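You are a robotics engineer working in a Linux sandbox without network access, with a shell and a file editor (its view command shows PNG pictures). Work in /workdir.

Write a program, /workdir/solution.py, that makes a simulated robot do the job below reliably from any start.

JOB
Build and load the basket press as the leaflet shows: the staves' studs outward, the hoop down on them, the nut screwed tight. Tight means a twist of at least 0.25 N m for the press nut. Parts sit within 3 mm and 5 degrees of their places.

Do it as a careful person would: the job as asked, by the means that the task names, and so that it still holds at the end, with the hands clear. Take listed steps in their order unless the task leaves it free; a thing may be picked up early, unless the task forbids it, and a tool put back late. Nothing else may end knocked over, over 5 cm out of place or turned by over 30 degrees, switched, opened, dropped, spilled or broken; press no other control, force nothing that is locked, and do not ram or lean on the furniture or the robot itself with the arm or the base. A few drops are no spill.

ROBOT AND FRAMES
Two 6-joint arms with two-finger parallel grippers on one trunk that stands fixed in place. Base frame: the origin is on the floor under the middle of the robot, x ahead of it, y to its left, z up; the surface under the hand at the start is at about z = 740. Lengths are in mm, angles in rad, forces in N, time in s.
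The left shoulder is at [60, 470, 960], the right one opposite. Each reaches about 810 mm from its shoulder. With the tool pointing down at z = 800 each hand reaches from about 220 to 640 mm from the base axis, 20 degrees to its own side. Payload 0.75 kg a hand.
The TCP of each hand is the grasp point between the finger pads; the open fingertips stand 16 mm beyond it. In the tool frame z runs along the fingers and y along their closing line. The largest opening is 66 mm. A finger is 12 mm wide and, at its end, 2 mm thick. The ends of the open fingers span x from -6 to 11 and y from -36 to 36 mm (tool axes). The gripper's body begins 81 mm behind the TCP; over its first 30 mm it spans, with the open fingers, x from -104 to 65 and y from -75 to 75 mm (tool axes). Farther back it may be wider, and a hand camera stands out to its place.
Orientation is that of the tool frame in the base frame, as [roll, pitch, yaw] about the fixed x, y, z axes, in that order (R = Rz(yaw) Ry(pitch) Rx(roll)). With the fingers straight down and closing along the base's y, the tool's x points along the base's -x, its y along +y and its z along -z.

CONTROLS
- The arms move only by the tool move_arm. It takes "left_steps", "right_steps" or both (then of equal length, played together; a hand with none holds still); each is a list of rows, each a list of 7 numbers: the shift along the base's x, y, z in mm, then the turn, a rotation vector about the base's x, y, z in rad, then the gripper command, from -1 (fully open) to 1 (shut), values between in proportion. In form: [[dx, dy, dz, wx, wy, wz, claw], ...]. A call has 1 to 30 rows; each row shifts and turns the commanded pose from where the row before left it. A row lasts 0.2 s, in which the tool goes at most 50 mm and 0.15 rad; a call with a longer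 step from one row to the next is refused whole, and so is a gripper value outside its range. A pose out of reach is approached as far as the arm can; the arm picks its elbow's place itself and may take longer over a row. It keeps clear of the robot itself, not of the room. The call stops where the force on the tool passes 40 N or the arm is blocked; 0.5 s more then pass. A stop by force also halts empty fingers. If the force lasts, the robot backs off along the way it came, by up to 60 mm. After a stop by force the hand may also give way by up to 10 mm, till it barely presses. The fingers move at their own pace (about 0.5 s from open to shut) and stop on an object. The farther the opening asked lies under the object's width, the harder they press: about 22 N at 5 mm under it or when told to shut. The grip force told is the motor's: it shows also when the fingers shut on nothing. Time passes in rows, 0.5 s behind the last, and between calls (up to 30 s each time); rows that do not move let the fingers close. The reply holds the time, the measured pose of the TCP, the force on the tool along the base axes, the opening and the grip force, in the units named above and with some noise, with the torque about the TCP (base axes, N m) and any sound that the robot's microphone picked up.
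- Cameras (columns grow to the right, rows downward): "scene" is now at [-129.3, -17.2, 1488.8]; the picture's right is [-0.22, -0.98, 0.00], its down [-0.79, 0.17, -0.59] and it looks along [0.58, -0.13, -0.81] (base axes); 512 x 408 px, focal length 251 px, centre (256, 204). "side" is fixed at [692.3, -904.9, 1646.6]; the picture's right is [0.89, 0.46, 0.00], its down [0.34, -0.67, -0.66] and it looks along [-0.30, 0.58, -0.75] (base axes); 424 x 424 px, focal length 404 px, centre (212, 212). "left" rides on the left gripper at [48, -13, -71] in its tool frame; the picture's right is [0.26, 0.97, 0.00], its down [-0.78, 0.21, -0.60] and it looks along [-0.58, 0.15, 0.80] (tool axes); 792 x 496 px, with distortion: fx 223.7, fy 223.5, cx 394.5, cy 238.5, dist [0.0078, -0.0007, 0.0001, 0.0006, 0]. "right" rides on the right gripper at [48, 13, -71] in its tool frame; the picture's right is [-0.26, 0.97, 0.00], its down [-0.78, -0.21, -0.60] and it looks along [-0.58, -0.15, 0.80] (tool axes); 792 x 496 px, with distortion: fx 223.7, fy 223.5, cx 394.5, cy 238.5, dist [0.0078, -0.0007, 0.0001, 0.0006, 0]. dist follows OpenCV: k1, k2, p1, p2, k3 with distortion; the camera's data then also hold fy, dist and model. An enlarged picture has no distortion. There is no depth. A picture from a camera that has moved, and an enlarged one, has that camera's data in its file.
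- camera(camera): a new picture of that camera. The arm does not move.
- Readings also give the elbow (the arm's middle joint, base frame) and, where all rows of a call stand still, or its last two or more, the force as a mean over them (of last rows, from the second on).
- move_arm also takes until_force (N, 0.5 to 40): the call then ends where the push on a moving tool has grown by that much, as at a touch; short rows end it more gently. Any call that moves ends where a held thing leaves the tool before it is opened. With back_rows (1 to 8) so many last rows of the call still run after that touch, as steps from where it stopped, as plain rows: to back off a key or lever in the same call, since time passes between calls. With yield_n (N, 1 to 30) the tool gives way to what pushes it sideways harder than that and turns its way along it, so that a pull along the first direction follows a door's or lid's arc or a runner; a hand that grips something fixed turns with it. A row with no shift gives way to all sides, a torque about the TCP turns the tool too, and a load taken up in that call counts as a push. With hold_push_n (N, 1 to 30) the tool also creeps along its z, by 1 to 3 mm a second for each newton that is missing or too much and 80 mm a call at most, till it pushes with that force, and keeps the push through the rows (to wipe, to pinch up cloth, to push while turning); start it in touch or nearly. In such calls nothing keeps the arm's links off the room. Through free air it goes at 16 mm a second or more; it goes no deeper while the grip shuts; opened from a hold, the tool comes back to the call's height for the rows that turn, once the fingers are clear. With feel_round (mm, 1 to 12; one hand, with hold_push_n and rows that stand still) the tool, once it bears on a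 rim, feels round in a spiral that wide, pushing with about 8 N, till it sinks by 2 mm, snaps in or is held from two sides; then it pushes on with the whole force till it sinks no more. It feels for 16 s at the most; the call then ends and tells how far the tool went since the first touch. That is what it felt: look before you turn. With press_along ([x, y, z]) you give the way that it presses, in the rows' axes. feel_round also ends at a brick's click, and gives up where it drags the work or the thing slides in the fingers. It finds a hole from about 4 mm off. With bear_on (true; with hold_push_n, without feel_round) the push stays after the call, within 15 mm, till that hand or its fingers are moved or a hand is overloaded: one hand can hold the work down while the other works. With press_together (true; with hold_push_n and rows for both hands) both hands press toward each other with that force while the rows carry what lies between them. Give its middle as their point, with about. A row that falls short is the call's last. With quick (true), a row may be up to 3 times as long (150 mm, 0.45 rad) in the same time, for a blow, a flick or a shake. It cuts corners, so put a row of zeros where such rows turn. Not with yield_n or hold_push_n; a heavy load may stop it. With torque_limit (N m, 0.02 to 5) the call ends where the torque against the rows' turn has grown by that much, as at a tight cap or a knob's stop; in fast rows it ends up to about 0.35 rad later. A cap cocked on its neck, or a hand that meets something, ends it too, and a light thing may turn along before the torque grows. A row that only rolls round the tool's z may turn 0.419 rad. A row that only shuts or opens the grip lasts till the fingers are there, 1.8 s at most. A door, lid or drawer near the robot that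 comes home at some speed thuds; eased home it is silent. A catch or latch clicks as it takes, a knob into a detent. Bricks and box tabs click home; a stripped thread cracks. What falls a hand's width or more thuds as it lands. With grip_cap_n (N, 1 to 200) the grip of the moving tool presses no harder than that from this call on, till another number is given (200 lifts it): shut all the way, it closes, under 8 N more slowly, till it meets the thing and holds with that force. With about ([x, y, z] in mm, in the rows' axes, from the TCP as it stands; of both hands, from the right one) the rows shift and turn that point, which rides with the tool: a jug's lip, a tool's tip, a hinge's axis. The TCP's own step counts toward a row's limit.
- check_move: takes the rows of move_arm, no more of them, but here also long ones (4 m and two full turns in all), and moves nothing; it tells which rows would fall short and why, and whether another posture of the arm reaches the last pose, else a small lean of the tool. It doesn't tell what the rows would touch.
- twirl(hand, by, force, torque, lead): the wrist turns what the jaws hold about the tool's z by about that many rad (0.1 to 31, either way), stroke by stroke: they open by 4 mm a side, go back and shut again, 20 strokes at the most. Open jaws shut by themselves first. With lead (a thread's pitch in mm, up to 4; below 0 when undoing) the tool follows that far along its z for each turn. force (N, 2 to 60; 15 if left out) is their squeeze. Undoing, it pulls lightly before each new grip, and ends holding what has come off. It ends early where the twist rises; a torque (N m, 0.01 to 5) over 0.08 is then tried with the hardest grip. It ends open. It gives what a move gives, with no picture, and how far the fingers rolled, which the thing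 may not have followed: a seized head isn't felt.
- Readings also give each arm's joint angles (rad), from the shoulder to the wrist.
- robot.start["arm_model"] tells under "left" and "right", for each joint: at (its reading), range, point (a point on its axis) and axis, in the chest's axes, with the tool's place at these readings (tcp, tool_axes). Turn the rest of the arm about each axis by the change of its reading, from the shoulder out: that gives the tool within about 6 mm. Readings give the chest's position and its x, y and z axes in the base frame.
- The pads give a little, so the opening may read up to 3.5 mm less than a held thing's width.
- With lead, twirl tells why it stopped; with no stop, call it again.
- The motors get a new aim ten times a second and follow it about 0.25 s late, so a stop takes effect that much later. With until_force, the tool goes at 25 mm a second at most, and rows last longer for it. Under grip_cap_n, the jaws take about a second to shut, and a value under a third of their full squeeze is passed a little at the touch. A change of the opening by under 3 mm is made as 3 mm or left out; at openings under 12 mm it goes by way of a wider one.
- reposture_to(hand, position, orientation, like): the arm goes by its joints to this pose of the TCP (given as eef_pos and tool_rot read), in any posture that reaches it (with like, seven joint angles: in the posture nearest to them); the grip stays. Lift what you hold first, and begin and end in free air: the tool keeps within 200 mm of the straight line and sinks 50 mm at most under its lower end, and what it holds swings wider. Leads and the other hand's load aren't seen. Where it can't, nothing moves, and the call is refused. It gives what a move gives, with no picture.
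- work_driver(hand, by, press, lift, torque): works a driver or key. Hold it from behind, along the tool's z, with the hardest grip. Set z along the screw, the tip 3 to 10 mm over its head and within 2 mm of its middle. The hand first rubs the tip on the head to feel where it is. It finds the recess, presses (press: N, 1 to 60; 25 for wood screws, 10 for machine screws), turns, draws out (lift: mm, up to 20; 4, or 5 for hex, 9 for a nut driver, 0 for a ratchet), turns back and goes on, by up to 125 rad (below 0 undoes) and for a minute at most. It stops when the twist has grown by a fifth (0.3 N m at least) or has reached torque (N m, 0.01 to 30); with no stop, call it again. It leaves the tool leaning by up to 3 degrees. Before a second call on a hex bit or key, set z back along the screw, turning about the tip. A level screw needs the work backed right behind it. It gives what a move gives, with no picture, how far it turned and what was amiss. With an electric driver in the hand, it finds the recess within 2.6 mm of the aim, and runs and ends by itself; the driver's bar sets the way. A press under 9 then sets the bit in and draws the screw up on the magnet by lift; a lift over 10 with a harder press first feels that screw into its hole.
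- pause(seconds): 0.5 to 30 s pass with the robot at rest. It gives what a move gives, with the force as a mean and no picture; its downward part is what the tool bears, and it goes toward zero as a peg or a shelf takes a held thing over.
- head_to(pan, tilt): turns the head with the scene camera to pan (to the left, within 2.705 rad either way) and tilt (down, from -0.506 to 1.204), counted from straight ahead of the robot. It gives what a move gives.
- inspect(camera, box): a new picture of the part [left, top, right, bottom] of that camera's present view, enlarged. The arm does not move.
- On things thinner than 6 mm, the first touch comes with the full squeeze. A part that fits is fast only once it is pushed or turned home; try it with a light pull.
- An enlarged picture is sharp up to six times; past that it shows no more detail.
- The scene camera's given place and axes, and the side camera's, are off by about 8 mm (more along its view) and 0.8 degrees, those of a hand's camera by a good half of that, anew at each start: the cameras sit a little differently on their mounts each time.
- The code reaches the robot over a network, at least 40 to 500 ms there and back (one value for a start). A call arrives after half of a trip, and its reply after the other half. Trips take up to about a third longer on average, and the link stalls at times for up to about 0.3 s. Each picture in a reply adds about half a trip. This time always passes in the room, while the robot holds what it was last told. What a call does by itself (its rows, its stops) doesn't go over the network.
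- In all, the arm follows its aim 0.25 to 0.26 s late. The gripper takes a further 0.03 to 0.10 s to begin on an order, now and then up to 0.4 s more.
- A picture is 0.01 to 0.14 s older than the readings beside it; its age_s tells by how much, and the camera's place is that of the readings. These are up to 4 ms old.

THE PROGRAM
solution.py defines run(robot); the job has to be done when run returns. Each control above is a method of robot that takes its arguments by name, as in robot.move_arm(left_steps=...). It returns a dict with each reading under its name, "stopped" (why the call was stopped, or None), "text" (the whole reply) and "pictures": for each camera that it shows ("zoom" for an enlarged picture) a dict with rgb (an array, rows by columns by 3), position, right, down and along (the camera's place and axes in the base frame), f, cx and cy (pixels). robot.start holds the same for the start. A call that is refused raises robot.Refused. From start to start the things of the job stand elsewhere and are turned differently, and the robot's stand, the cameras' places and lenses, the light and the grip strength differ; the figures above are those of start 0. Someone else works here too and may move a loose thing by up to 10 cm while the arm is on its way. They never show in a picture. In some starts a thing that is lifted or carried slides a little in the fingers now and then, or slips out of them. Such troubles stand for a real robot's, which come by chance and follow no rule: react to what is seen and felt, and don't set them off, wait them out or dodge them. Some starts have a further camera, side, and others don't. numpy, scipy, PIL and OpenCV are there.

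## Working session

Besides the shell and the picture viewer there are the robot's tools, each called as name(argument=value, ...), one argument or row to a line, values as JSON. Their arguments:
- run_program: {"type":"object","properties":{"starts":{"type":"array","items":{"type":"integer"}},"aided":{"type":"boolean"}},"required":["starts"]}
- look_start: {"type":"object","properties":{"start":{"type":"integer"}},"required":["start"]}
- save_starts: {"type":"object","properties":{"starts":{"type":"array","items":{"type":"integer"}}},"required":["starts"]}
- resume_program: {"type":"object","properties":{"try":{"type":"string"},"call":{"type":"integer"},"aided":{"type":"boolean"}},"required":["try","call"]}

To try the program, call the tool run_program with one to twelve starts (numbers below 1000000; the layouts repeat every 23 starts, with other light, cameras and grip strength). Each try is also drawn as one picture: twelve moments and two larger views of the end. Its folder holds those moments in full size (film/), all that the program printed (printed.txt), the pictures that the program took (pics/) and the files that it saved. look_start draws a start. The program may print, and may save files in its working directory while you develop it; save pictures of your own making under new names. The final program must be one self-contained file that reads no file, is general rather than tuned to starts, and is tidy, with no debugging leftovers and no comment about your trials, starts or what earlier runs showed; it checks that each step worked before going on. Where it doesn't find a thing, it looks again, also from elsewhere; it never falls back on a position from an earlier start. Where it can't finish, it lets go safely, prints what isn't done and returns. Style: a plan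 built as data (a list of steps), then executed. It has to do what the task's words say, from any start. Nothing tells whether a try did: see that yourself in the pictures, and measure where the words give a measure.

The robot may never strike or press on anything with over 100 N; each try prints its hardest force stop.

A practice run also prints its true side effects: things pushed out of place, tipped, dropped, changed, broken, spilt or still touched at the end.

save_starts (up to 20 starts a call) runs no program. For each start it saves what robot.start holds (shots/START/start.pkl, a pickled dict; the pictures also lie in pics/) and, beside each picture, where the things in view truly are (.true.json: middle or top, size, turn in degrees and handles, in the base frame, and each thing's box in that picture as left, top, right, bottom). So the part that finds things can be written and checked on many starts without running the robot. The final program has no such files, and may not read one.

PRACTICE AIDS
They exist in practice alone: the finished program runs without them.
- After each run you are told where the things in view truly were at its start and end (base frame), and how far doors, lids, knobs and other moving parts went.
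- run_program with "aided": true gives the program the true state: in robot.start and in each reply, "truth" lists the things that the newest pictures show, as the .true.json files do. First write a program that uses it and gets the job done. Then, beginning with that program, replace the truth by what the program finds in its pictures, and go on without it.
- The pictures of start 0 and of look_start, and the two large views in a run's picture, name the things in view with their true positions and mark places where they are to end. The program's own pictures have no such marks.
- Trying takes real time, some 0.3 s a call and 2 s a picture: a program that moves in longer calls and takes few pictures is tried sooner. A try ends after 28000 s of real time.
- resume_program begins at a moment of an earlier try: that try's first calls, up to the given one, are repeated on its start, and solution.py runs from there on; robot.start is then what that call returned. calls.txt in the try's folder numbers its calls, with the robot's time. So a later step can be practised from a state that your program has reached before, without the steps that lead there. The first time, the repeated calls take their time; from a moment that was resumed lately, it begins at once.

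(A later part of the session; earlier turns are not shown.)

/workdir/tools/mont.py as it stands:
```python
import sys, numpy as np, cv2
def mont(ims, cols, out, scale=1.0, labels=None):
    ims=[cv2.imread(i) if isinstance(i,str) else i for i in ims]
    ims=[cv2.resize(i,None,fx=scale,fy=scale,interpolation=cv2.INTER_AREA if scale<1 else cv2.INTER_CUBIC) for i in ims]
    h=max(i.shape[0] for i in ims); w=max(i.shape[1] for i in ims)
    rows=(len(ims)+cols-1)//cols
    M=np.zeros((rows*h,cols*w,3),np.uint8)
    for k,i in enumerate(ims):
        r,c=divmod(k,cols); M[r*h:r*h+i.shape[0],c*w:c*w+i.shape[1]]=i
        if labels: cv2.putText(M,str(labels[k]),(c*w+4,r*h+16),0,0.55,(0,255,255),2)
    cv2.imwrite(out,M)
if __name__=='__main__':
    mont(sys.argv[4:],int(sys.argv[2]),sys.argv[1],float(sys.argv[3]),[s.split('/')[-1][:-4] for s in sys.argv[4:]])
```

View /workdir/v/a.png

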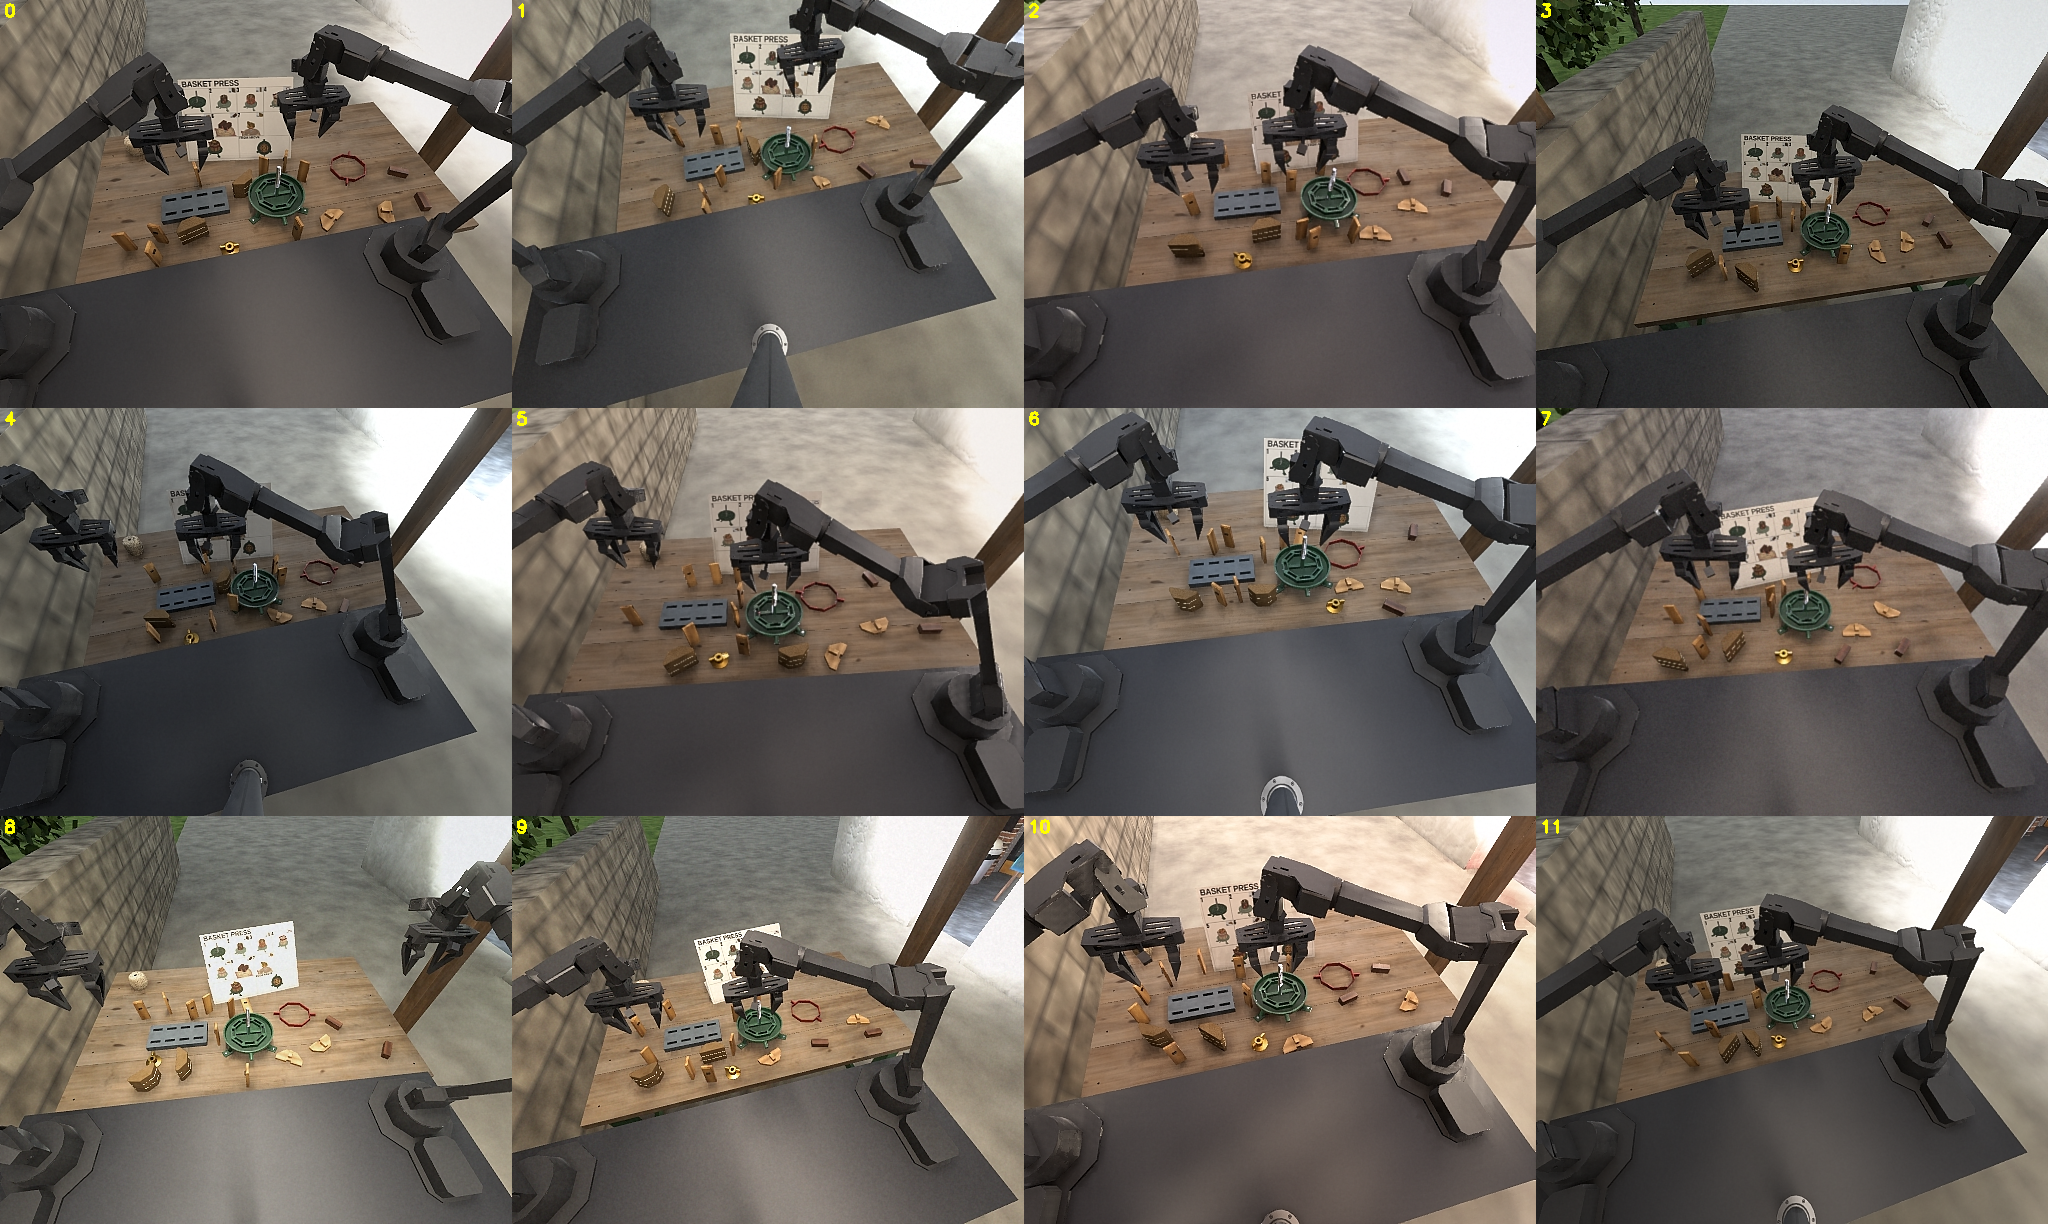

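View /workdir/v/b.png

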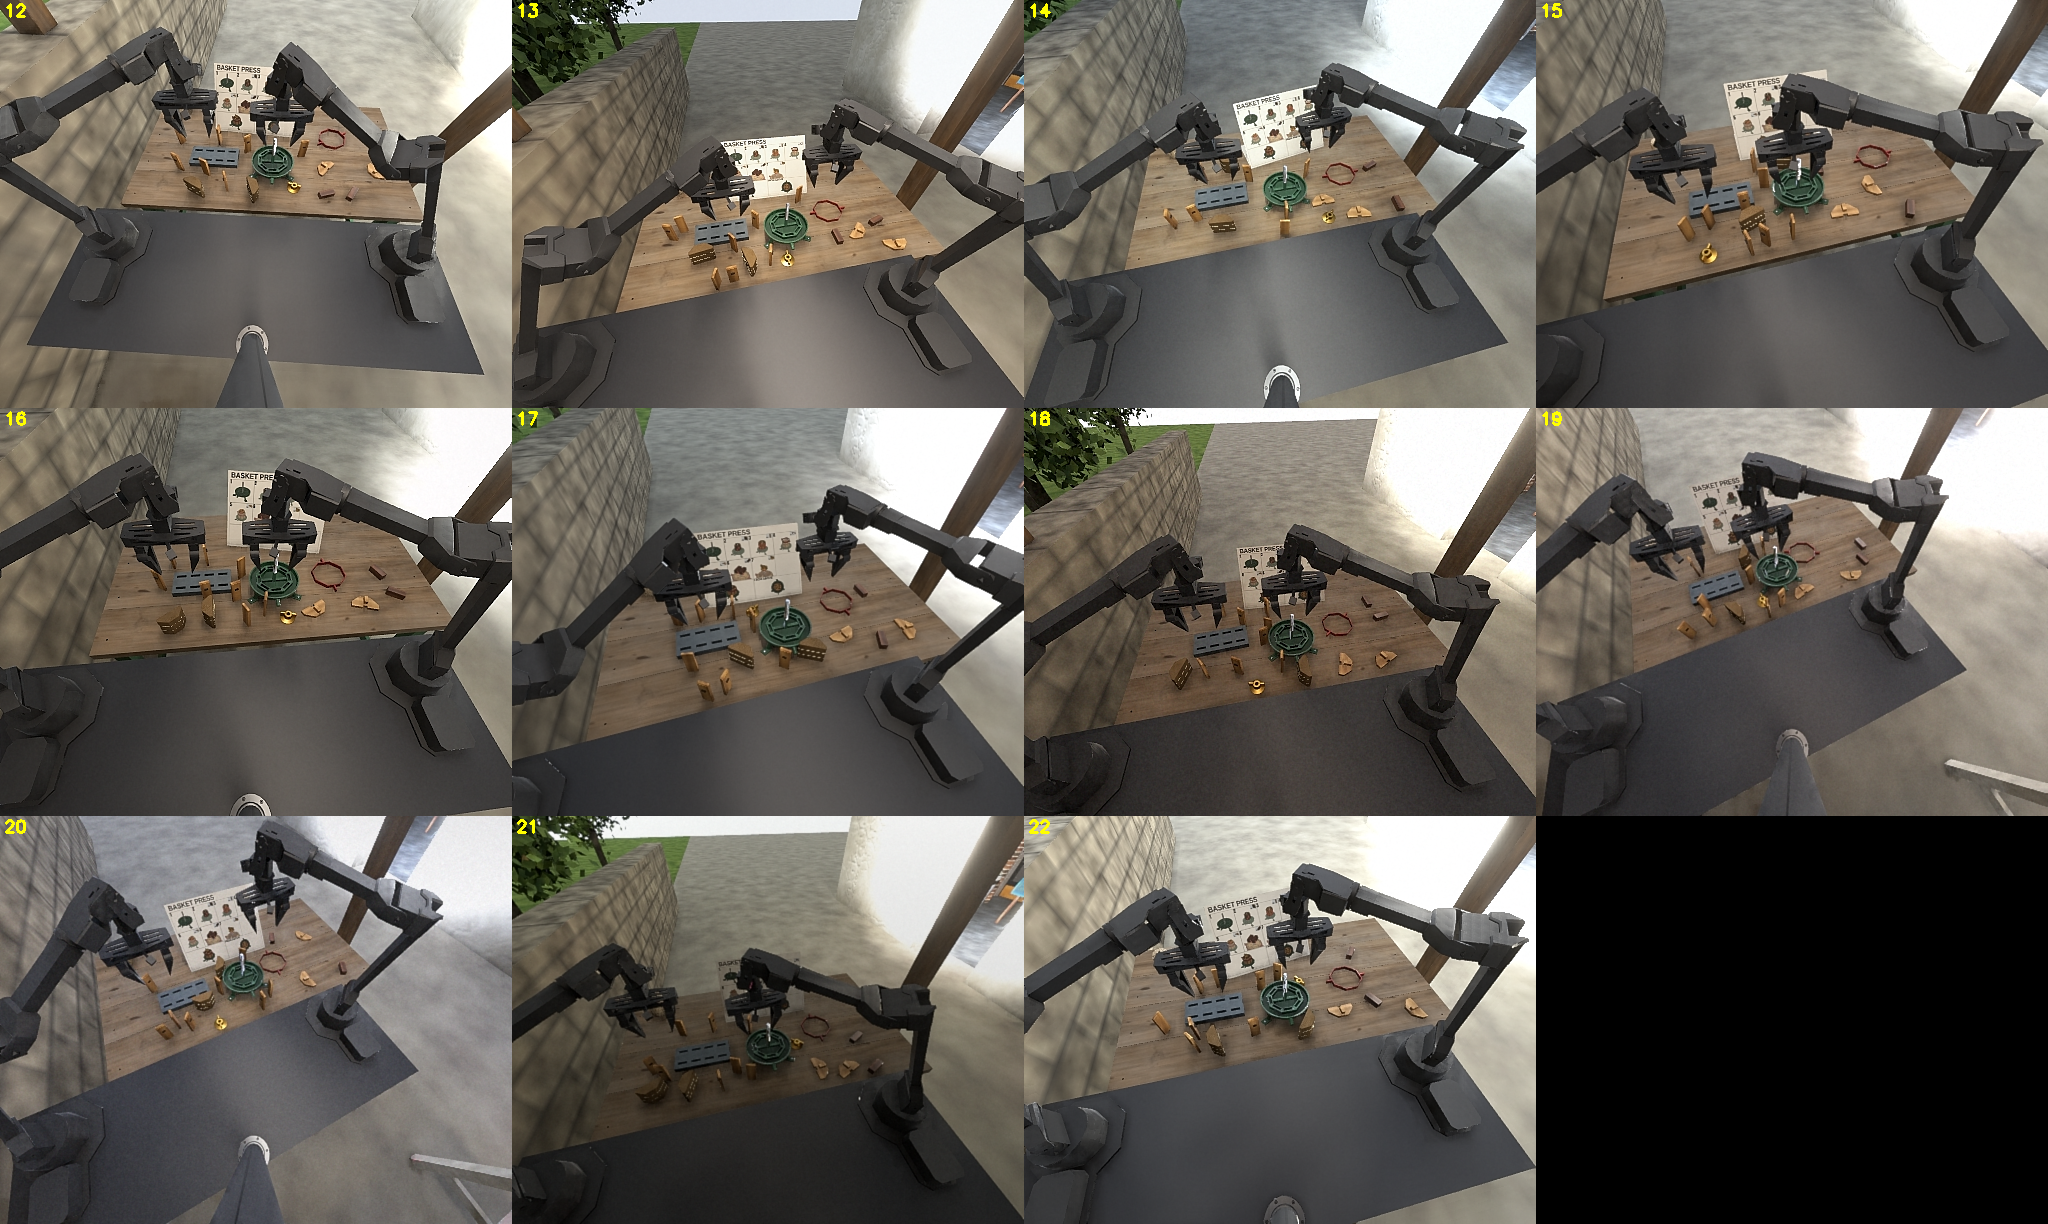

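```bash
cd /workdir; cat > tools/truth.py <<'E'
import json,glob,sys
def truth(s):
    T={}
    for f in glob.glob(f'/workdir/shots/{s}/pics/*.true.json'):
        for t in json.load(open(f))['things']:
            T[(t['name'],tuple(t['centre']))]=t
    return [T[k] for k in sorted(T)]
if __name__=='__main__':
    import pickle
    for s in range(23):
        T=truth(s)
        d=pickle.load(open(f'/workdir/shots/{s}/start.pkl','rb'))
        print(s,len(T),'chest',d['chest position'],'L',d['left_eef_pos'],'R',d['right_eef_pos'], list(d['pictures']), d['pictures']['left']['f'],d['pictures']['left']['rgb'].shape, d['pictures']['scene']['f'])
        print('   ',' '.join(f"{t['name'].split()[1][:3]}({t['centre'][0]:.0f},{t['centre'][1]:.0f},{t['yaw']:.0f})" for t in T), set(t['foot_top_z'][0] for t in T), set((t['name'][-3:],tuple(t['size'])) for t in T) if s<3 else '', set(t['tilt'] for t in T))
E
python3 tools/truth.py
```

```text
0 16 chest [-0.0, -0.2, 960.1] L [283.7, 50.5, 1081.9] R [334.9, -250.2, 1083.2] ['scene', 'right', 'left', 'side'] 223.7 (496, 792, 3) 251.2
    boa(259,-561,-21) boa(280,-364,-55) hoo(488,-524,-27) sta(232,-226,-169) sta(243,203,-15) sta(306,292,86) sta(308,195,-113) sta(468,-326,54) sta(520,-189,50) sta(524,-269,156) sta(534,56,10) par(312,92,-75) par(456,-104,126) blo(271,-708,79) blo(420,-699,-32) nut(236,-14,87) {740.0} {('ave', (36.0, 15.0, 104.0)), ('nut', (60.0, 53.0, 32.0)), ('cel', (92.0, 37.0, 80.0)), ('ard', (101.0, 50.0, 27.0)), ('oop', (184.0, 132.0, 16.0)), ('ock', (26.0, 68.0, 26.0))} {0}
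1 16 chest [-0.3, -0.0, 960.1] L [273.2, 93.7, 1082.1] R [351.2, -225.8, 1082.9] ['scene', 'right', 'left', 'side'] 223.7 (496, 792, 3) 223.5
    boa(235,-314,-169) boa(493,-655,-133) hoo(438,-444,104) sta(214,123,169) sta(272,119,15) sta(280,-139,132) sta(336,59,136) sta(387,-309,169) sta(523,-47,-25) sta(535,47,-98) sta(564,208,-133) par(290,269,-14) par(435,-88,-174) blo(242,-711,-17) blo(260,-492,-64) nut(235,-53,75) {740.0} {('ave', (36.0, 15.0, 104.0)), ('nut', (60.0, 53.0, 32.0)), ('cel', (92.0, 37.0, 80.0)), ('ard', (101.0, 50.0, 27.0)), ('oop', (184.0, 132.0, 16.0)), ('ock', (26.0, 68.0, 26.0))} {0}
2 16 chest [-0.0, -0.0, 960.0] L [263.2, 121.0, 1082.9] R [267.9, -107.5, 1113.1] ['scene', 'right', 'left', 'side'] 223.7 (496, 792, 3) 264.6
    boa(300,-380,-103) boa(394,-552,-108) hoo(530,-430,88) sta(277,-167,-70) sta(291,-299,4) sta(320,-135,103) sta(463,213,-68) sta(526,-136,-91) sta(580,-49,-110) sta(598,-263,-117) sta(698,110,126) par(310,216,-96) par(338,-25,-84) blo(453,-714,-121) blo(532,-581,88) nut(260,55,-123) {740.0} {('ave', (36.0, 15.0, 104.0)), ('nut', (60.0, 53.0, 32.0)), ('cel', (92.0, 37.0, 80.0)), ('ard', (101.0, 50.0, 27.0)), ('oop', (184.0, 132.0, 16.0)), ('ock', (26.0, 68.0, 26.0))} {0}
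3 16 chest [-0.0, 0.2, 960.0] L [278.2, 76.5, 1081.9] R [311.3, -167.3, 1115.1] ['scene', 'right', 'left', 'side'] 223.7 (496, 792, 3) 241.9
    boa(388,-430,-8) boa(409,-570,153) hoo(584,-495,-84) sta(360,-287,-100) sta(372,128,5) sta(552,-137,-20) sta(593,-183,-168) sta(607,16,102) sta(619,-296,135) sta(636,-87,-159) sta(718,103,-14) par(338,46,-137) par(420,215,-57) blo(396,-719,83) blo(506,-718,39) nut(377,-117,-89) {740.0}  {0}
4 16 chest [0.0, 0.1, 960.0] L [324.7, 263.6, 1082.6] R [286.5, -34.0, 1081.4] ['scene', 'right', 'left', 'side'] 223.7 (496, 792, 3) 212.5
    boa(258,-217,56) boa(283,-376,-116) hoo(437,-461,-88) sta(268,36,170) sta(269,245,-174) sta(330,-55,64) sta(414,-272,-86) sta(482,-265,-47) sta(538,-91,-174) sta(555,30,-64) sta(555,248,-59) par(330,221,-102) par(455,-40,148) blo(238,-484,48) blo(460,-648,-52) nut(239,126,1) {747.0, 740.0}  {0}
5 16 chest [-0.1, -0.1, 960.1] L [379.2, 277.6, 1082.8] R [286.2, -35.5, 1081.4] ['scene', 'right', 'left', 'side'] 223.7 (496, 792, 3) 266.0
    boa(286,-231,-34) boa(381,-396,103) hoo(534,-230,71) sta(311,55,-108) sta(364,219,129) sta(432,77,24) sta(457,426,97) sta(517,59,-14) sta(633,255,-66) sta(641,70,-61) sta(641,156,97) par(268,-99,99) par(283,246,-61) blo(357,-571,177) blo(604,-442,108) nut(292,133,-70) {740.0}  {0}
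6 16 chest [0.0, 0.1, 960.0] L [315.9, 158.3, 1082.5] R [267.3, -109.3, 1082.5] ['scene', 'right', 'left', 'side'] 223.7 (496, 792, 3) 257.9
    boa(344,-471,-110) boa(365,-305,-84) hoo(510,-323,-77) sta(345,133,-134) sta(358,74,-165) sta(521,-22,-165) sta(575,-106,119) sta(585,157,156) sta(602,298,23) sta(604,101,-113) sta(614,-174,-108) par(336,-6,85) par(348,245,73) blo(254,-431,-38) blo(582,-625,65) nut(289,-241,-87) {740.0}  {0, 90}
7 16 chest [0.1, 0.1, 960.0] L [258.7, 128.6, 1120.9] R [265.8, -110.9, 1082.9] ['scene', 'right', 'left', 'side'] 223.7 (496, 792, 3) 243.8
    boa(357,-282,-94) boa(437,-417,52) hoo(631,-387,134) sta(297,250,-34) sta(391,253,48) sta(447,371,88) sta(458,21,162) sta(511,23,112) sta(530,-31,18) sta(551,300,162) sta(562,-132,-13) par(273,342,-106) par(312,157,-35) blo(263,-212,49) blo(273,-424,-134) nut(274,-13,86) {740.0}  {0}
8 16 chest [-0.1, 0.1, 960.2] L [277.9, 312.6, 1155.3] R [300.6, -470.3, 1157.3] ['scene', 'right', 'left', 'side'] 223.7 (496, 792, 3) 231.9
    boa(333,-197,-117) boa(372,-336,122) hoo(545,-263,81) sta(250,-28,175) sta(437,72,-179) sta(573,12,145) sta(576,171,-54) sta(597,382,-80) sta(607,111,131) sta(618,-59,-81) sta(630,281,20) par(281,308,128) par(328,188,-178) blo(318,-573,-124) blo(473,-415,-51) nut(373,313,-2) {740.0}  {0, 90}
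9 16 chest [-0.1, 0.1, 960.0] L [305.4, 178.6, 1083.2] R [269.0, -102.6, 1081.9] ['scene', 'right', 'left', 'side'] 223.7 (496, 792, 3) 223.8
    boa(335,-164,110) boa(434,-598,-103) hoo(546,-389,30) sta(298,75,-100) sta(341,141,168) sta(406,-23,160) sta(430,285,143) sta(567,-67,53) sta(598,337,-18) sta(642,-178,126) sta(664,216,-39) par(353,285,108) par(399,53,-87) blo(342,-620,-4) blo(352,-376,164) nut(315,-6,64) {740.0}  {0}
10 16 chest [0.1, 0.1, 960.0] L [256.5, 133.2, 1127.6] R [269.2, -104.7, 1082.7] ['scene', 'right', 'left', 'side'] 223.7 (496, 792, 3) 254.8
    boa(251,-163,-80) boa(314,-615,133) hoo(501,-397,-99) sta(271,210,-66) sta(444,-35,-152) sta(447,327,137) sta(545,-213,-163) sta(545,320,-14) sta(586,-30,-93) sta(615,244,-164) sta(654,111,174) par(318,91,-135) par(359,278,62) blo(382,-396,14) blo(495,-579,-20) nut(277,-43,-50) {740.0}  {0}
11 16 chest [0.1, -0.1, 960.0] L [268.3, 106.8, 1082.2] R [272.6, -95.8, 1082.0] ['scene', 'right', 'left', 'side'] 223.7 (496, 792, 3) 220.4
    boa(315,-267,110) boa(327,-485,-74) hoo(554,-368,-78) sta(291,240,77) sta(384,328,-148) sta(389,154,-120) sta(490,-37,-73) sta(583,-218,170) sta(596,-59,97) sta(603,174,-88) sta(630,71,72) par(303,13,-156) par(306,109,-41) blo(334,-634,113) blo(566,-621,56) nut(299,-79,62) {740.0}  {0}
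12 16 chest [0.0, 0.2, 960.0] L [300.1, 187.0, 1107.7] R [285.4, -44.9, 1102.2] ['scene', 'right', 'left', 'side'] 223.7 (496, 792, 3) 198.4
    boa(487,-543,37) boa(503,-303,-41) hoo(701,-366,121) sta(356,153,-162) sta(432,252,64) sta(450,383,-115) sta(569,-196,-84) sta(584,72,-53) sta(628,411,-33) sta(638,216,-8) sta(662,-8,3) par(332,29,-161) par(334,277,-118) blo(346,-293,-163) blo(354,-407,56) nut(377,-151,74) {740.0}  {0}
13 16 chest [0.0, 0.0, 960.0] L [287.3, 29.4, 1081.4] R [318.5, -270.8, 1118.6] ['scene', 'right', 'left', 'side'] 223.7 (496, 792, 3) 205.4
    boa(271,-651,83) boa(365,-528,132) hoo(516,-441,-89) sta(244,104,160) sta(249,43,-85) sta(300,-108,-15) sta(388,30,34) sta(488,-73,-142) sta(488,290,-108) sta(531,247,103) sta(615,-316,121) par(300,-27,-165) par(371,156,-82) blo(357,-419,-90) blo(406,-636,17) nut(294,-175,175) {740.0}  {0}
14 16 chest [0.1, -0.1, 960.0] L [279.1, 74.1, 1081.7] R [342.5, -239.4, 1082.7] ['scene', 'right', 'left', 'side'] 223.7 (496, 792, 3) 210.0
    boa(274,-437,-98) boa(369,-308,-89) hoo(501,-445,-89) sta(247,-109,78) sta(313,-132,-6) sta(375,323,2) sta(381,233,-72) sta(529,-275,136) sta(554,-3,-110) sta(616,197,12) sta(629,247,21) par(319,126,-96) par(645,81,72) blo(277,-621,-96) blo(515,-602,-158) nut(277,-308,132) {740.0}  {0}
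15 16 chest [0.2, -0.1, 959.9] L [271.7, 99.0, 1082.0] R [259.6, -126.9, 1082.7] ['scene', 'right', 'left', 'side'] 223.7 (496, 792, 3) 261.0
    boa(368,-342,-95) boa(455,-485,5) hoo(607,-570,96) sta(293,11,-165) sta(308,-43,-142) sta(318,-134,176) sta(399,197,143) sta(429,127,146) sta(458,-2,-86) sta(561,-89,80) sta(666,-66,157) par(396,-13,-70) par(660,-176,-106) blo(311,-573,60) blo(593,-321,84) nut(314,145,-28) {740.0}  {0}
16 16 chest [0.0, -0.0, 959.9] L [261.6, 123.3, 1104.7] R [269.3, -103.8, 1082.3] ['scene', 'right', 'left', 'side'] 223.7 (496, 792, 3) 240.3
    boa(358,-295,117) boa(374,-492,-107) hoo(533,-391,-175) sta(330,-35,30) sta(370,-101,168) sta(437,-3,-69) sta(447,107,-77) sta(519,290,-125) sta(561,-28,128) sta(645,255,-179) sta(653,112,7) par(332,219,127) par(362,99,1) blo(406,-628,148) blo(522,-599,113) nut(339,-185,-104) {740.0}  {0}
17 16 chest [0.1, 0.1, 959.8] L [287.7, 17.7, 1081.4] R [357.7, -311.9, 1083.2] ['scene', 'right', 'left', 'side'] 223.7 (496, 792, 3) 248.5
    boa(337,-724,179) boa(367,-466,108) hoo(549,-524,10) sta(251,58,-124) sta(265,-8,-38) sta(298,-205,-129) sta(371,94,79) sta(490,-138,-170) sta(579,-79,173) sta(592,136,64) sta(596,46,147) par(320,-312,-118) par(360,-77,-131) blo(309,-593,-111) blo(577,-657,-84) nut(580,-160,115) {740.0}  {0}
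18 16 chest [-0.0, 0.0, 960.1] L [261.7, 123.9, 1120.4] R [266.0, -111.3, 1114.2] ['scene', 'right', 'left', 'side'] 223.7 (496, 792, 3) 217.1
    boa(290,-343,156) boa(291,-507,-66) hoo(502,-388,129) sta(323,-93,-10) sta(333,78,-121) sta(348,201,33) sta(457,-39,-70) sta(513,-65,59) sta(586,49,-136) sta(634,-72,-163) sta(666,145,-100) par(275,-163,-2) par(353,293,-22) blo(506,-608,9) blo(619,-591,-93) nut(265,15,-102) {740.0}  {0}
19 16 chest [0.1, -0.1, 960.0] L [275.9, 86.1, 1082.5] R [261.9, -122.1, 1082.5] ['scene', 'right', 'left', 'side'] 223.7 (496, 792, 3) 194.6
    boa(296,-525,72) boa(312,-276,-74) hoo(527,-372,63) sta(256,-93,167) sta(279,-165,-59) sta(285,220,-47) sta(307,130,-34) sta(383,140,139) sta(453,-78,125) sta(599,-194,-3) sta(600,146,-170) par(299,27,-153) par(577,-93,150) blo(362,-630,98) blo(457,-678,-85) nut(328,-91,-4) {740.0}  {0}
20 16 chest [0.1, -0.1, 960.1] L [283.6, 52.3, 1102.1] R [303.1, -287.9, 1128.4] ['scene', 'right', 'left', 'side'] 223.7 (496, 792, 3) 194.3
    boa(316,-537,2) boa(599,-694,29) hoo(494,-444,175) sta(270,-267,-177) sta(303,147,-78) sta(305,41,-33) sta(318,-335,-9) sta(343,100,-177) sta(429,-126,-159) sta(557,-304,45) sta(579,151,-54) par(382,-42,91) par(539,-178,153) blo(297,-743,-117) blo(655,-525,67) nut(273,-67,174) {740.0}  {0}
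21 16 chest [0.0, -0.1, 960.1] L [310.6, 168.9, 1107.1] R [276.0, -83.5, 1082.2] ['scene', 'right', 'left', 'side'] 223.7 (496, 792, 3) 212.6
    boa(282,-450,-66) boa(307,-345,-177) hoo(531,-412,179) sta(313,62,-171) sta(327,-60,76) sta(368,-6,67) sta(395,274,-103) sta(441,319,-60) sta(576,-97,-21) sta(628,73,-27) sta(630,220,69) par(328,182,-19) par(330,303,117) blo(257,-563,-154) blo(419,-566,-151) nut(449,-288,54) {740.0}  {0}
22 16 chest [0.1, -0.2, 960.1] L [276.2, 83.9, 1081.8] R [314.9, -160.4, 1082.1] ['scene', 'right', 'left', 'side'] 223.7 (496, 792, 3) 228.5
    boa(301,-652,10) boa(357,-367,92) hoo(527,-452,-87) sta(314,203,36) sta(327,-14,-78) sta(370,197,11) sta(424,320,153) sta(552,-75,-81) sta(579,-152,-126) sta(601,182,163) sta(612,98,88) par(299,-206,144) par(306,132,12) blo(378,-511,115) blo(678,-536,-127) nut(544,-241,28) {740.0}  {0}
```

```bash
cd /workdir; cat > solution.py <<'E'
import numpy as np, pickle
def run(robot):
    r=robot.move_arm(left_steps=[[0,30,0,0,0,0,-1]]*10, right_steps=[[0,-30,0,0,0,0,-1]]*10)
    print(r['text']); print(list(r['pictures']))
    r=robot.inspect(camera='scene',box=[175,70,305,165])
    print(r['text'])
    r=robot.inspect(camera='scene',box=[175,70,245,120])
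    r=robot.inspect(camera='scene',box=[235,70,305,120])
    r=robot.inspect(camera='scene',box=[175,110,245,165])
    r=robot.inspect(camera='scene',box=[235,110,305,165])
    r=robot.inspect(camera='scene',box=[235,160,320,235])
    print({k:(v if k!='rgb' else v.shape) for k,v in r['pictures']['zoom'].items()})
    r=robot.inspect(camera='scene',box=[105,210,215,275])
    r=robot.inspect(camera='scene',box=[315,145,435,235])
E
```

```text
(no output)
```

run_program(
  starts=[0],
  aided=true,
)

```text
start 0: the program ran to its end; ended at 7 s after 9 calls; force stops 0; side effects: none; picture: runs/003_start0/film.png
truly, at the start (base frame, mm): oak stave middle [308.0, 195.0, 792.0], turned -113.0 degrees; oak stave middle [306.0, 292.0, 792.0], turned 86.0 degrees; oak stave middle [524.0, -269.0, 792.0], turned 156.0 degrees; oak stave middle [520.0, -189.0, 792.0], turned 50.0 degrees; oak stave middle [243.0, 203.0, 792.0], turned -15.0 degrees; oak stave middle [534.0, 56.0, 792.0], turned 10.0 degrees; oak stave middle [232.0, -226.0, 792.0], turned -169.0 degrees; oak stave middle [468.0, -326.0, 792.0], turned 54.0 degrees; iron hoop middle [488.0, -524.0, 748.0], turned -27.0 degrees; pomace parcel middle [456.0, -104.0, 780.0], turned 126.0 degrees; half board middle [280.0, -364.0, 753.0], turned -55.0 degrees; press block middle [271.0, -708.0, 753.0], turned 79.0 degrees; pomace parcel middle [312.0, 92.0, 780.0], turned -75.0 degrees; half board middle [259.0, -561.0, 753.0], turned -21.0 degrees; press block middle [420.0, -699.0, 753.0], turned -32.0 degrees; press nut middle [236.0, -14.0, 756.0], turned 87.0 degrees
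truly, at the end (base frame, mm): oak stave middle [308.0, 195.0, 792.0], turned -113.0 degrees; oak stave middle [306.0, 292.0, 792.0], turned 86.0 degrees; oak stave middle [524.0, -269.0, 792.0], turned 156.0 degrees; oak stave middle [520.0, -189.0, 792.0], turned 50.0 degrees; oak stave middle [243.0, 203.0, 792.0], turned -15.0 degrees; oak stave middle [534.0, 56.0, 792.0], turned 10.0 degrees; oak stave middle [232.0, -226.0, 792.0], turned -169.0 degrees; oak stave middle [468.0, -326.0, 792.0], turned 54.0 degrees; iron hoop middle [488.0, -524.0, 748.0], turned -27.0 degrees; pomace parcel middle [456.0, -104.0, 780.0], turned 126.0 degrees; half board middle [280.0, -364.0, 753.0], turned -55.0 degrees; press block middle [271.0, -708.0, 753.0], turned 79.0 degrees; pomace parcel middle [312.0, 92.0, 780.0], turned -75.0 degrees; half board middle [259.0, -561.0, 753.0], turned -21.0 degrees; press block middle [420.0, -699.0, 753.0], turned -32.0 degrees; press nut middle [236.0, -14.0, 756.0], turned 87.0 degrees
time_s: 2.7
left_eef_pos: [285.3, 349.7, 1086.8]
left_tool_rot: [3.14, -0.005, 3.138]
left_ft_force: [3.4, -1.5, 0.8]
left_ft_torque: [-0.02, -0.07, 0.05]
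left_gripper_width: 65.9
left_finger_force: 0.0
left_joint angles: [0.489, -0.335, 0.0, 1.827, 0.002, 1.656, 0.487]
left_elbow: [23.0, 489.9, 1263.0]
right_eef_pos: [332.4, -547.5, 1085.7]
right_tool_rot: [3.136, -0.012, -3.14]
right_ft_force: [-2.6, 0.8, -1.7]
right_ft_torque: [0.04, -0.08, -0.04]
right_gripper_width: 65.9
right_finger_force: 0.1
right_joint angles: [-0.279, -0.241, 0.0, 1.745, 0.002, 1.651, -0.281]
right_elbow: [47.0, -465.9, 1266.0]
left joints allow a turn about the tool's z of: [3.491, -2.443]
right joints allow a turn about the tool's z of: [3.316, -2.618]
chest position: [-0.0, -0.2, 960.1]
chest axes: [[1.0, 0.0, 0.0], [0.0, 1.0, 0.0], [0.0, 0.0, 1.0]]
head pan, tilt: [-0.216, 0.937]
[]
3.94 times; it has an f, cx and cy of its own
{'position': array([-129.3,  -17.2, 1488.8]), 'right': array([-0.2152, -0.9766,  0.    ]), 'down': array([-0.7872,  0.1735, -0.5918]), 'along': array([ 0.5779, -0.1274, -0.8061]), 'f': 1366.3, 'cx': 139.0, 'cy': 239.4, 'age_s': 0.02, 'rgb': (408, 512, 3)}
```

```bash
cd /workdir; ls -R runs/003_start0; cat runs/003_start0/calls.txt; python3 tools/mont.py v/a.png 3 1.2 runs/003_start0/pics/*zoom.png
```

```text
runs/003_start0:
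calls.txt
film
film.png
pics
printed.txt
solution.py

runs/003_start0/film:
00_0s.png
01_0s.png
02_0s.png
03_5s.png
04_5s.png
05_5s.png
06_5s.png
07_5s.png
08_5s.png
09_7s.png
10_7s.png
11_7s.png

runs/003_start0/pics:
000_left.json
000_left.png
000_right.json
000_right.png
000_scene.json
000_scene.png
000_side.json
000_side.png
002_zoom.json
002_zoom.png
003_zoom.json
003_zoom.png
004_zoom.json
004_zoom.png
005_zoom.json
005_zoom.png
006_zoom.json
006_zoom.png
007_zoom.json
007_zoom.png
009_zoom.json
009_zoom.png
010_zoom.json
010_zoom.png
1 2.7 s move_arm
2 3.0 s inspect
3 3.5 s inspect
4 4.0 s inspect
5 4.5 s inspect
6 4.9 s inspect
7 5.4 s inspect
8 5.9 s inspect
9 6.3 s inspect
```

View /workdir/v/a.png

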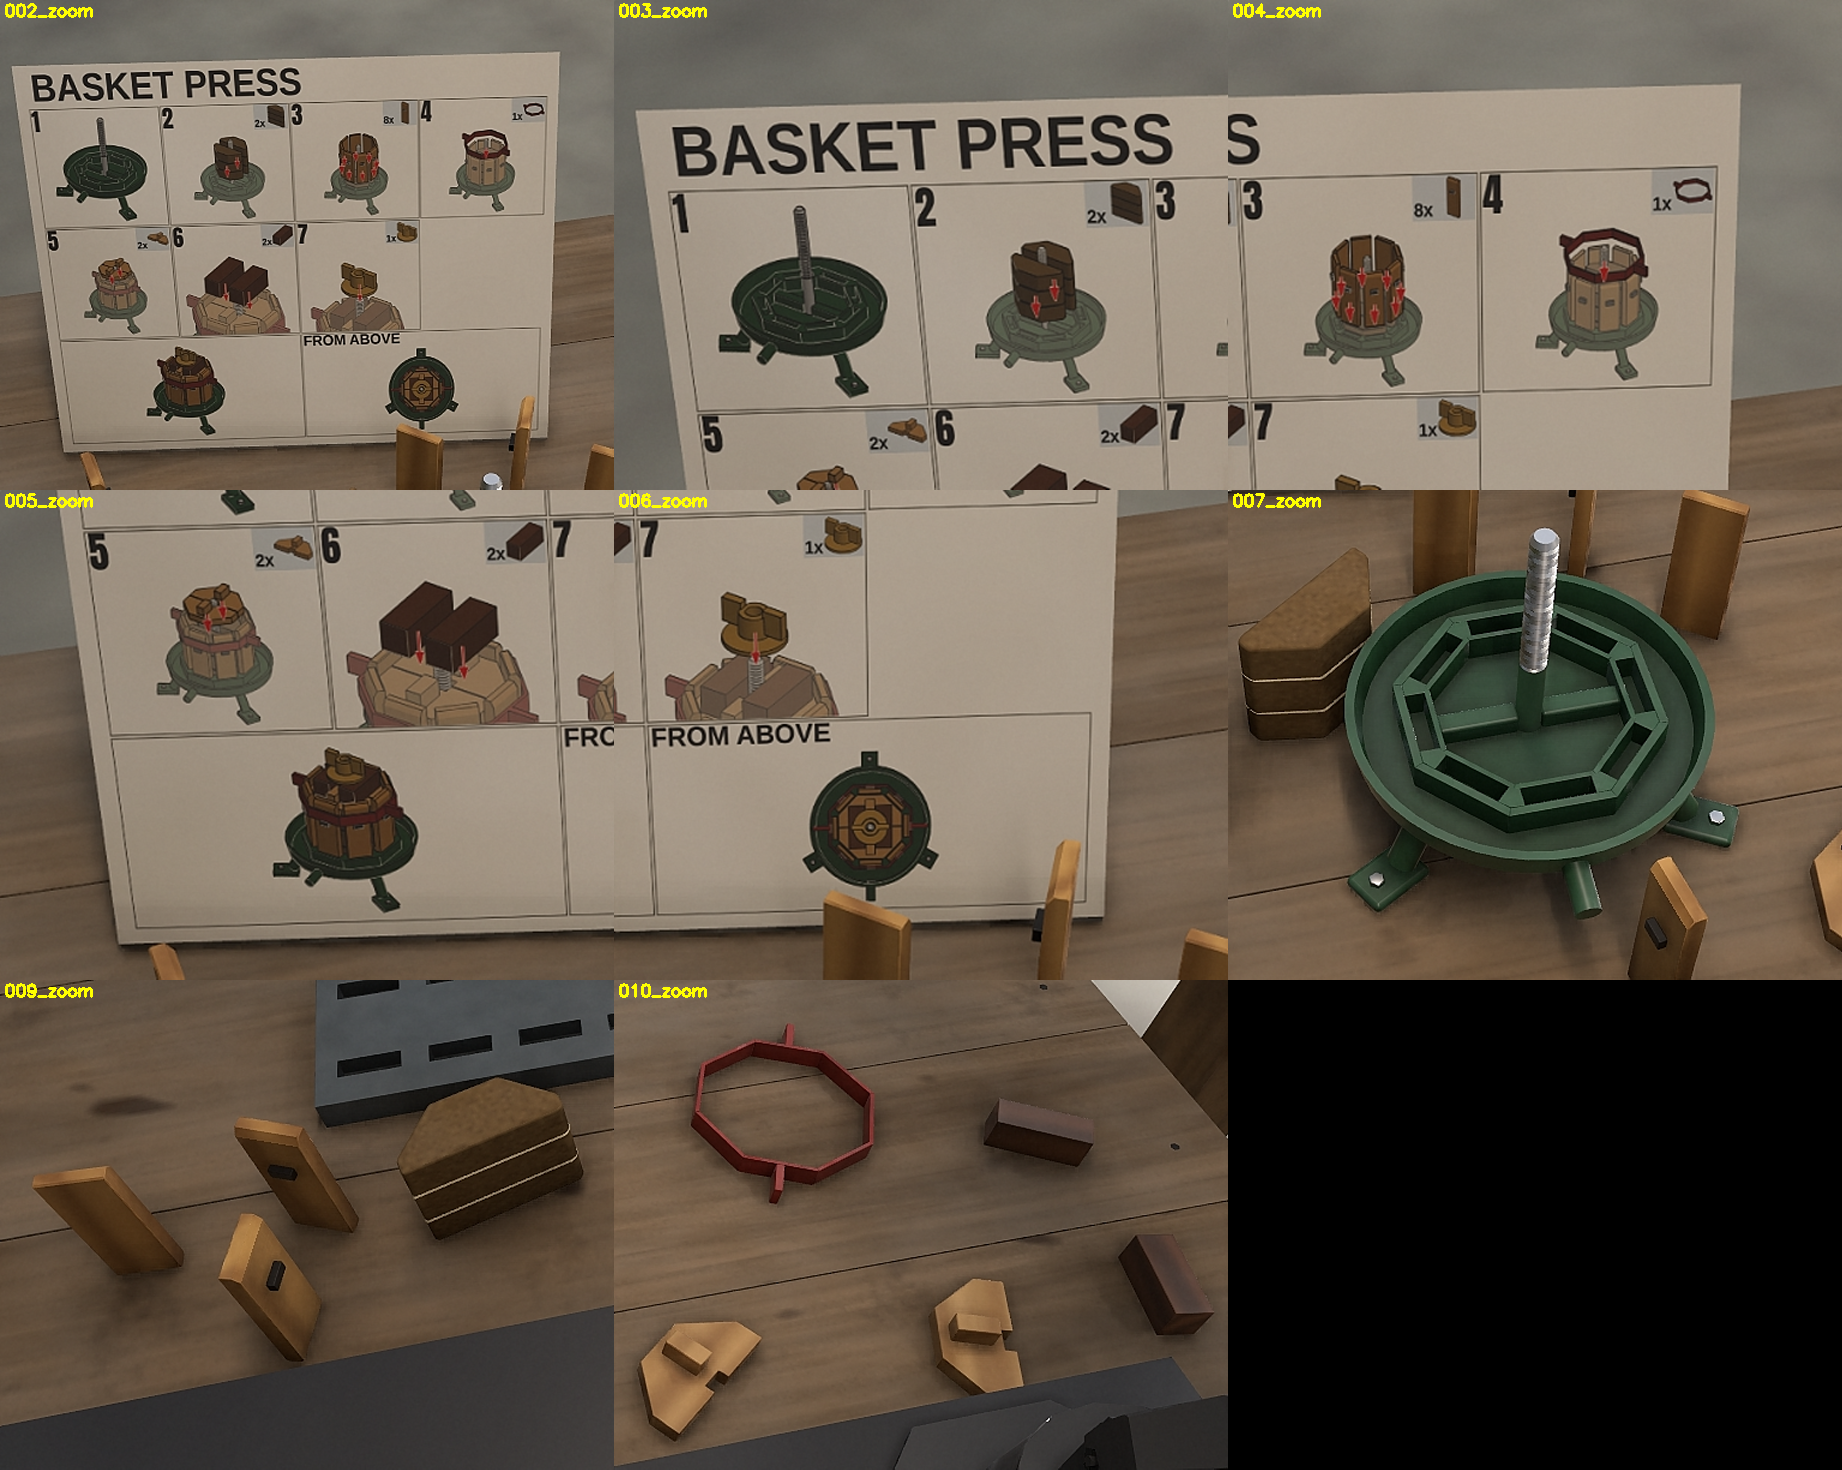

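View /workdir/runs/003_start0/film.png

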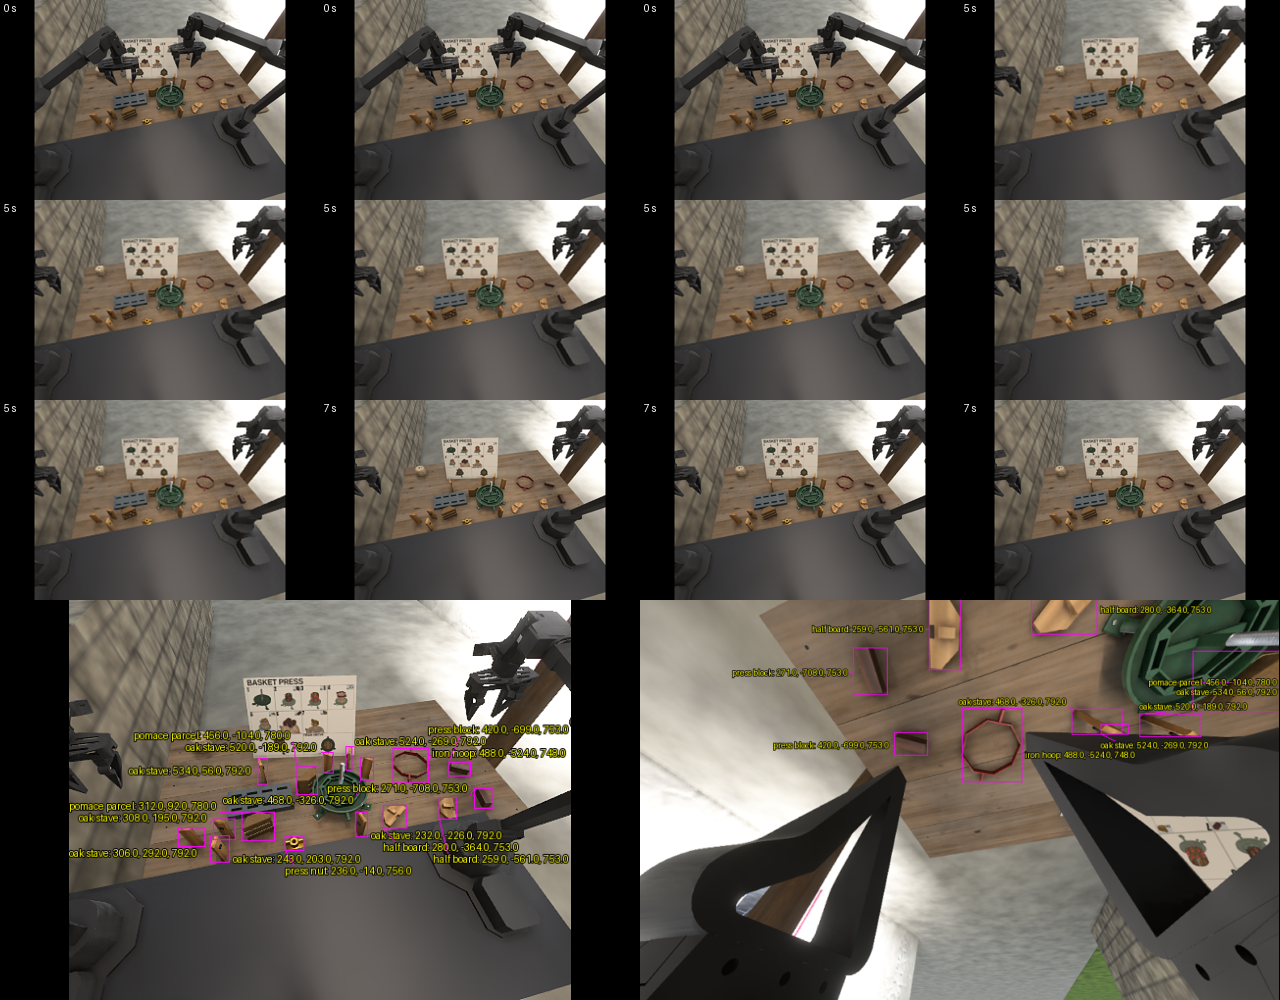

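```bash
cd /workdir; python3 - <<'E'
import sys; sys.path.insert(0,'tools')
from truth import truth
for s in range(23):
    for t in truth(s):
        if t['tilt']!=0 or t['foot_top_z'][0]!=740: print(s,t)
print(set((t['name'],tuple(t['size']),tuple(t['foot_top_z'])) for s in range(23) for t in truth(s)))
E
cat > solution.py <<'E'
import numpy as np, pickle, os, time, sys
from scipy.spatial.transform import Rotation as Rot
LOG=[]
def pose(r,h): return np.array(r[h+'_eef_pos']), Rot.from_euler('xyz',r[h+'_tool_rot'])
def run(robot):
    print(os.getcwd(), os.listdir('.'), os.cpu_count())
    print([a for a in dir(robot) if not a.startswith('_')])
    r=robot.start
    def mv(rows,h='right',**k):
        nonlocal r
        t=time.time()
        r=robot.move_arm(**{h+'_steps':rows},**k)
        LOG.append((rows,{a:b for a,b in r.items() if a not in('pictures','truth')}))
        print(np.round(np.sum(rows,0)[:6],3),len(rows),'->',r['time_s'],r[h+'_eef_pos'],r[h+'_tool_rot'],r[h+'_ft_force'],r[h+'_joint angles'],'%.2f'%(time.time()-t))
    Z=[0,0,0,0,0,0,-1]
    mv([[0,30,0,0,0,0,-1]]*10,'left')
    mv([Z]);mv([Z]);mv([Z]*5)
    for ax in range(3):
        for sg,n in((1,8),(-1,12),(1,4)):
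            for i in range(n):
                row=list(Z);row[ax]=sg*1.0
                mv([row])
    for ax in range(3,6):
        for sg,n in((1,3),(-1,6),(1,3)):
            for i in range(n):
                row=list(Z);row[ax]=sg*0.01
                mv([row])
    for k in range(2):
        mv([[0,0,-10,0,0,0,-1]]*5); mv([Z]); mv([[0,0,10,0,0,0,-1]]*5); mv([Z])
    t=time.time(); r=robot.camera(camera='right'); print(r['text'],time.time()-t)
    t=time.time(); r=robot.inspect(camera='right',box=[330,20,530,220]); print(r['text'],time.time()-t)
    print({k:(v if k!='rgb' else v.shape) for k,v in r['pictures']['zoom'].items()}, r.keys())
    r=robot.inspect(camera='right',box=[380,80,480,180]); print(r['text'])
    print({k:(v if k!='rgb' else v.shape) for k,v in r['pictures']['zoom'].items()})
    r=robot.check_move(right_steps=[[100,0,0,0,0,0,-1],[300,0,0,0,0,0,-1],[300,0,0,0,0,0,-1]]); print(r)
    pickle.dump(LOG,open('log.pkl','wb'))
E
```

```text
4 {'name': 'oak stave', 'centre': [330.0, -55.0, 799.0], 'size': [36.0, 15.0, 104.0], 'yaw': 64.0, 'tilt': 0, 'foot_top_z': [747.0, 851.0], 'box': [35, -14, 173, 38]}
6 {'name': 'oak stave', 'centre': [614.0, -174.0, 747.0], 'size': [36.0, 15.0, 104.0], 'yaw': -108.0, 'tilt': 90, 'foot_top_z': [740.0, 755.0]}
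8 {'name': 'oak stave', 'centre': [618.0, -59.0, 747.0], 'size': [36.0, 15.0, 104.0], 'yaw': -81.0, 'tilt': 90, 'foot_top_z': [740.0, 755.0]}
{('iron hoop', (184.0, 132.0, 16.0), (740.0, 756.0)), ('pomace parcel', (92.0, 37.0, 80.0), (740.0, 820.0)), ('oak stave', (36.0, 15.0, 104.0), (747.0, 851.0)), ('half board', (101.0, 50.0, 27.0), (740.0, 767.0)), ('oak stave', (36.0, 15.0, 104.0), (740.0, 844.0)), ('press block', (26.0, 68.0, 26.0), (740.0, 766.0)), ('oak stave', (36.0, 15.0, 104.0), (740.0, 755.0)), ('press nut', (60.0, 53.0, 32.0), (740.0, 772.0))}
```

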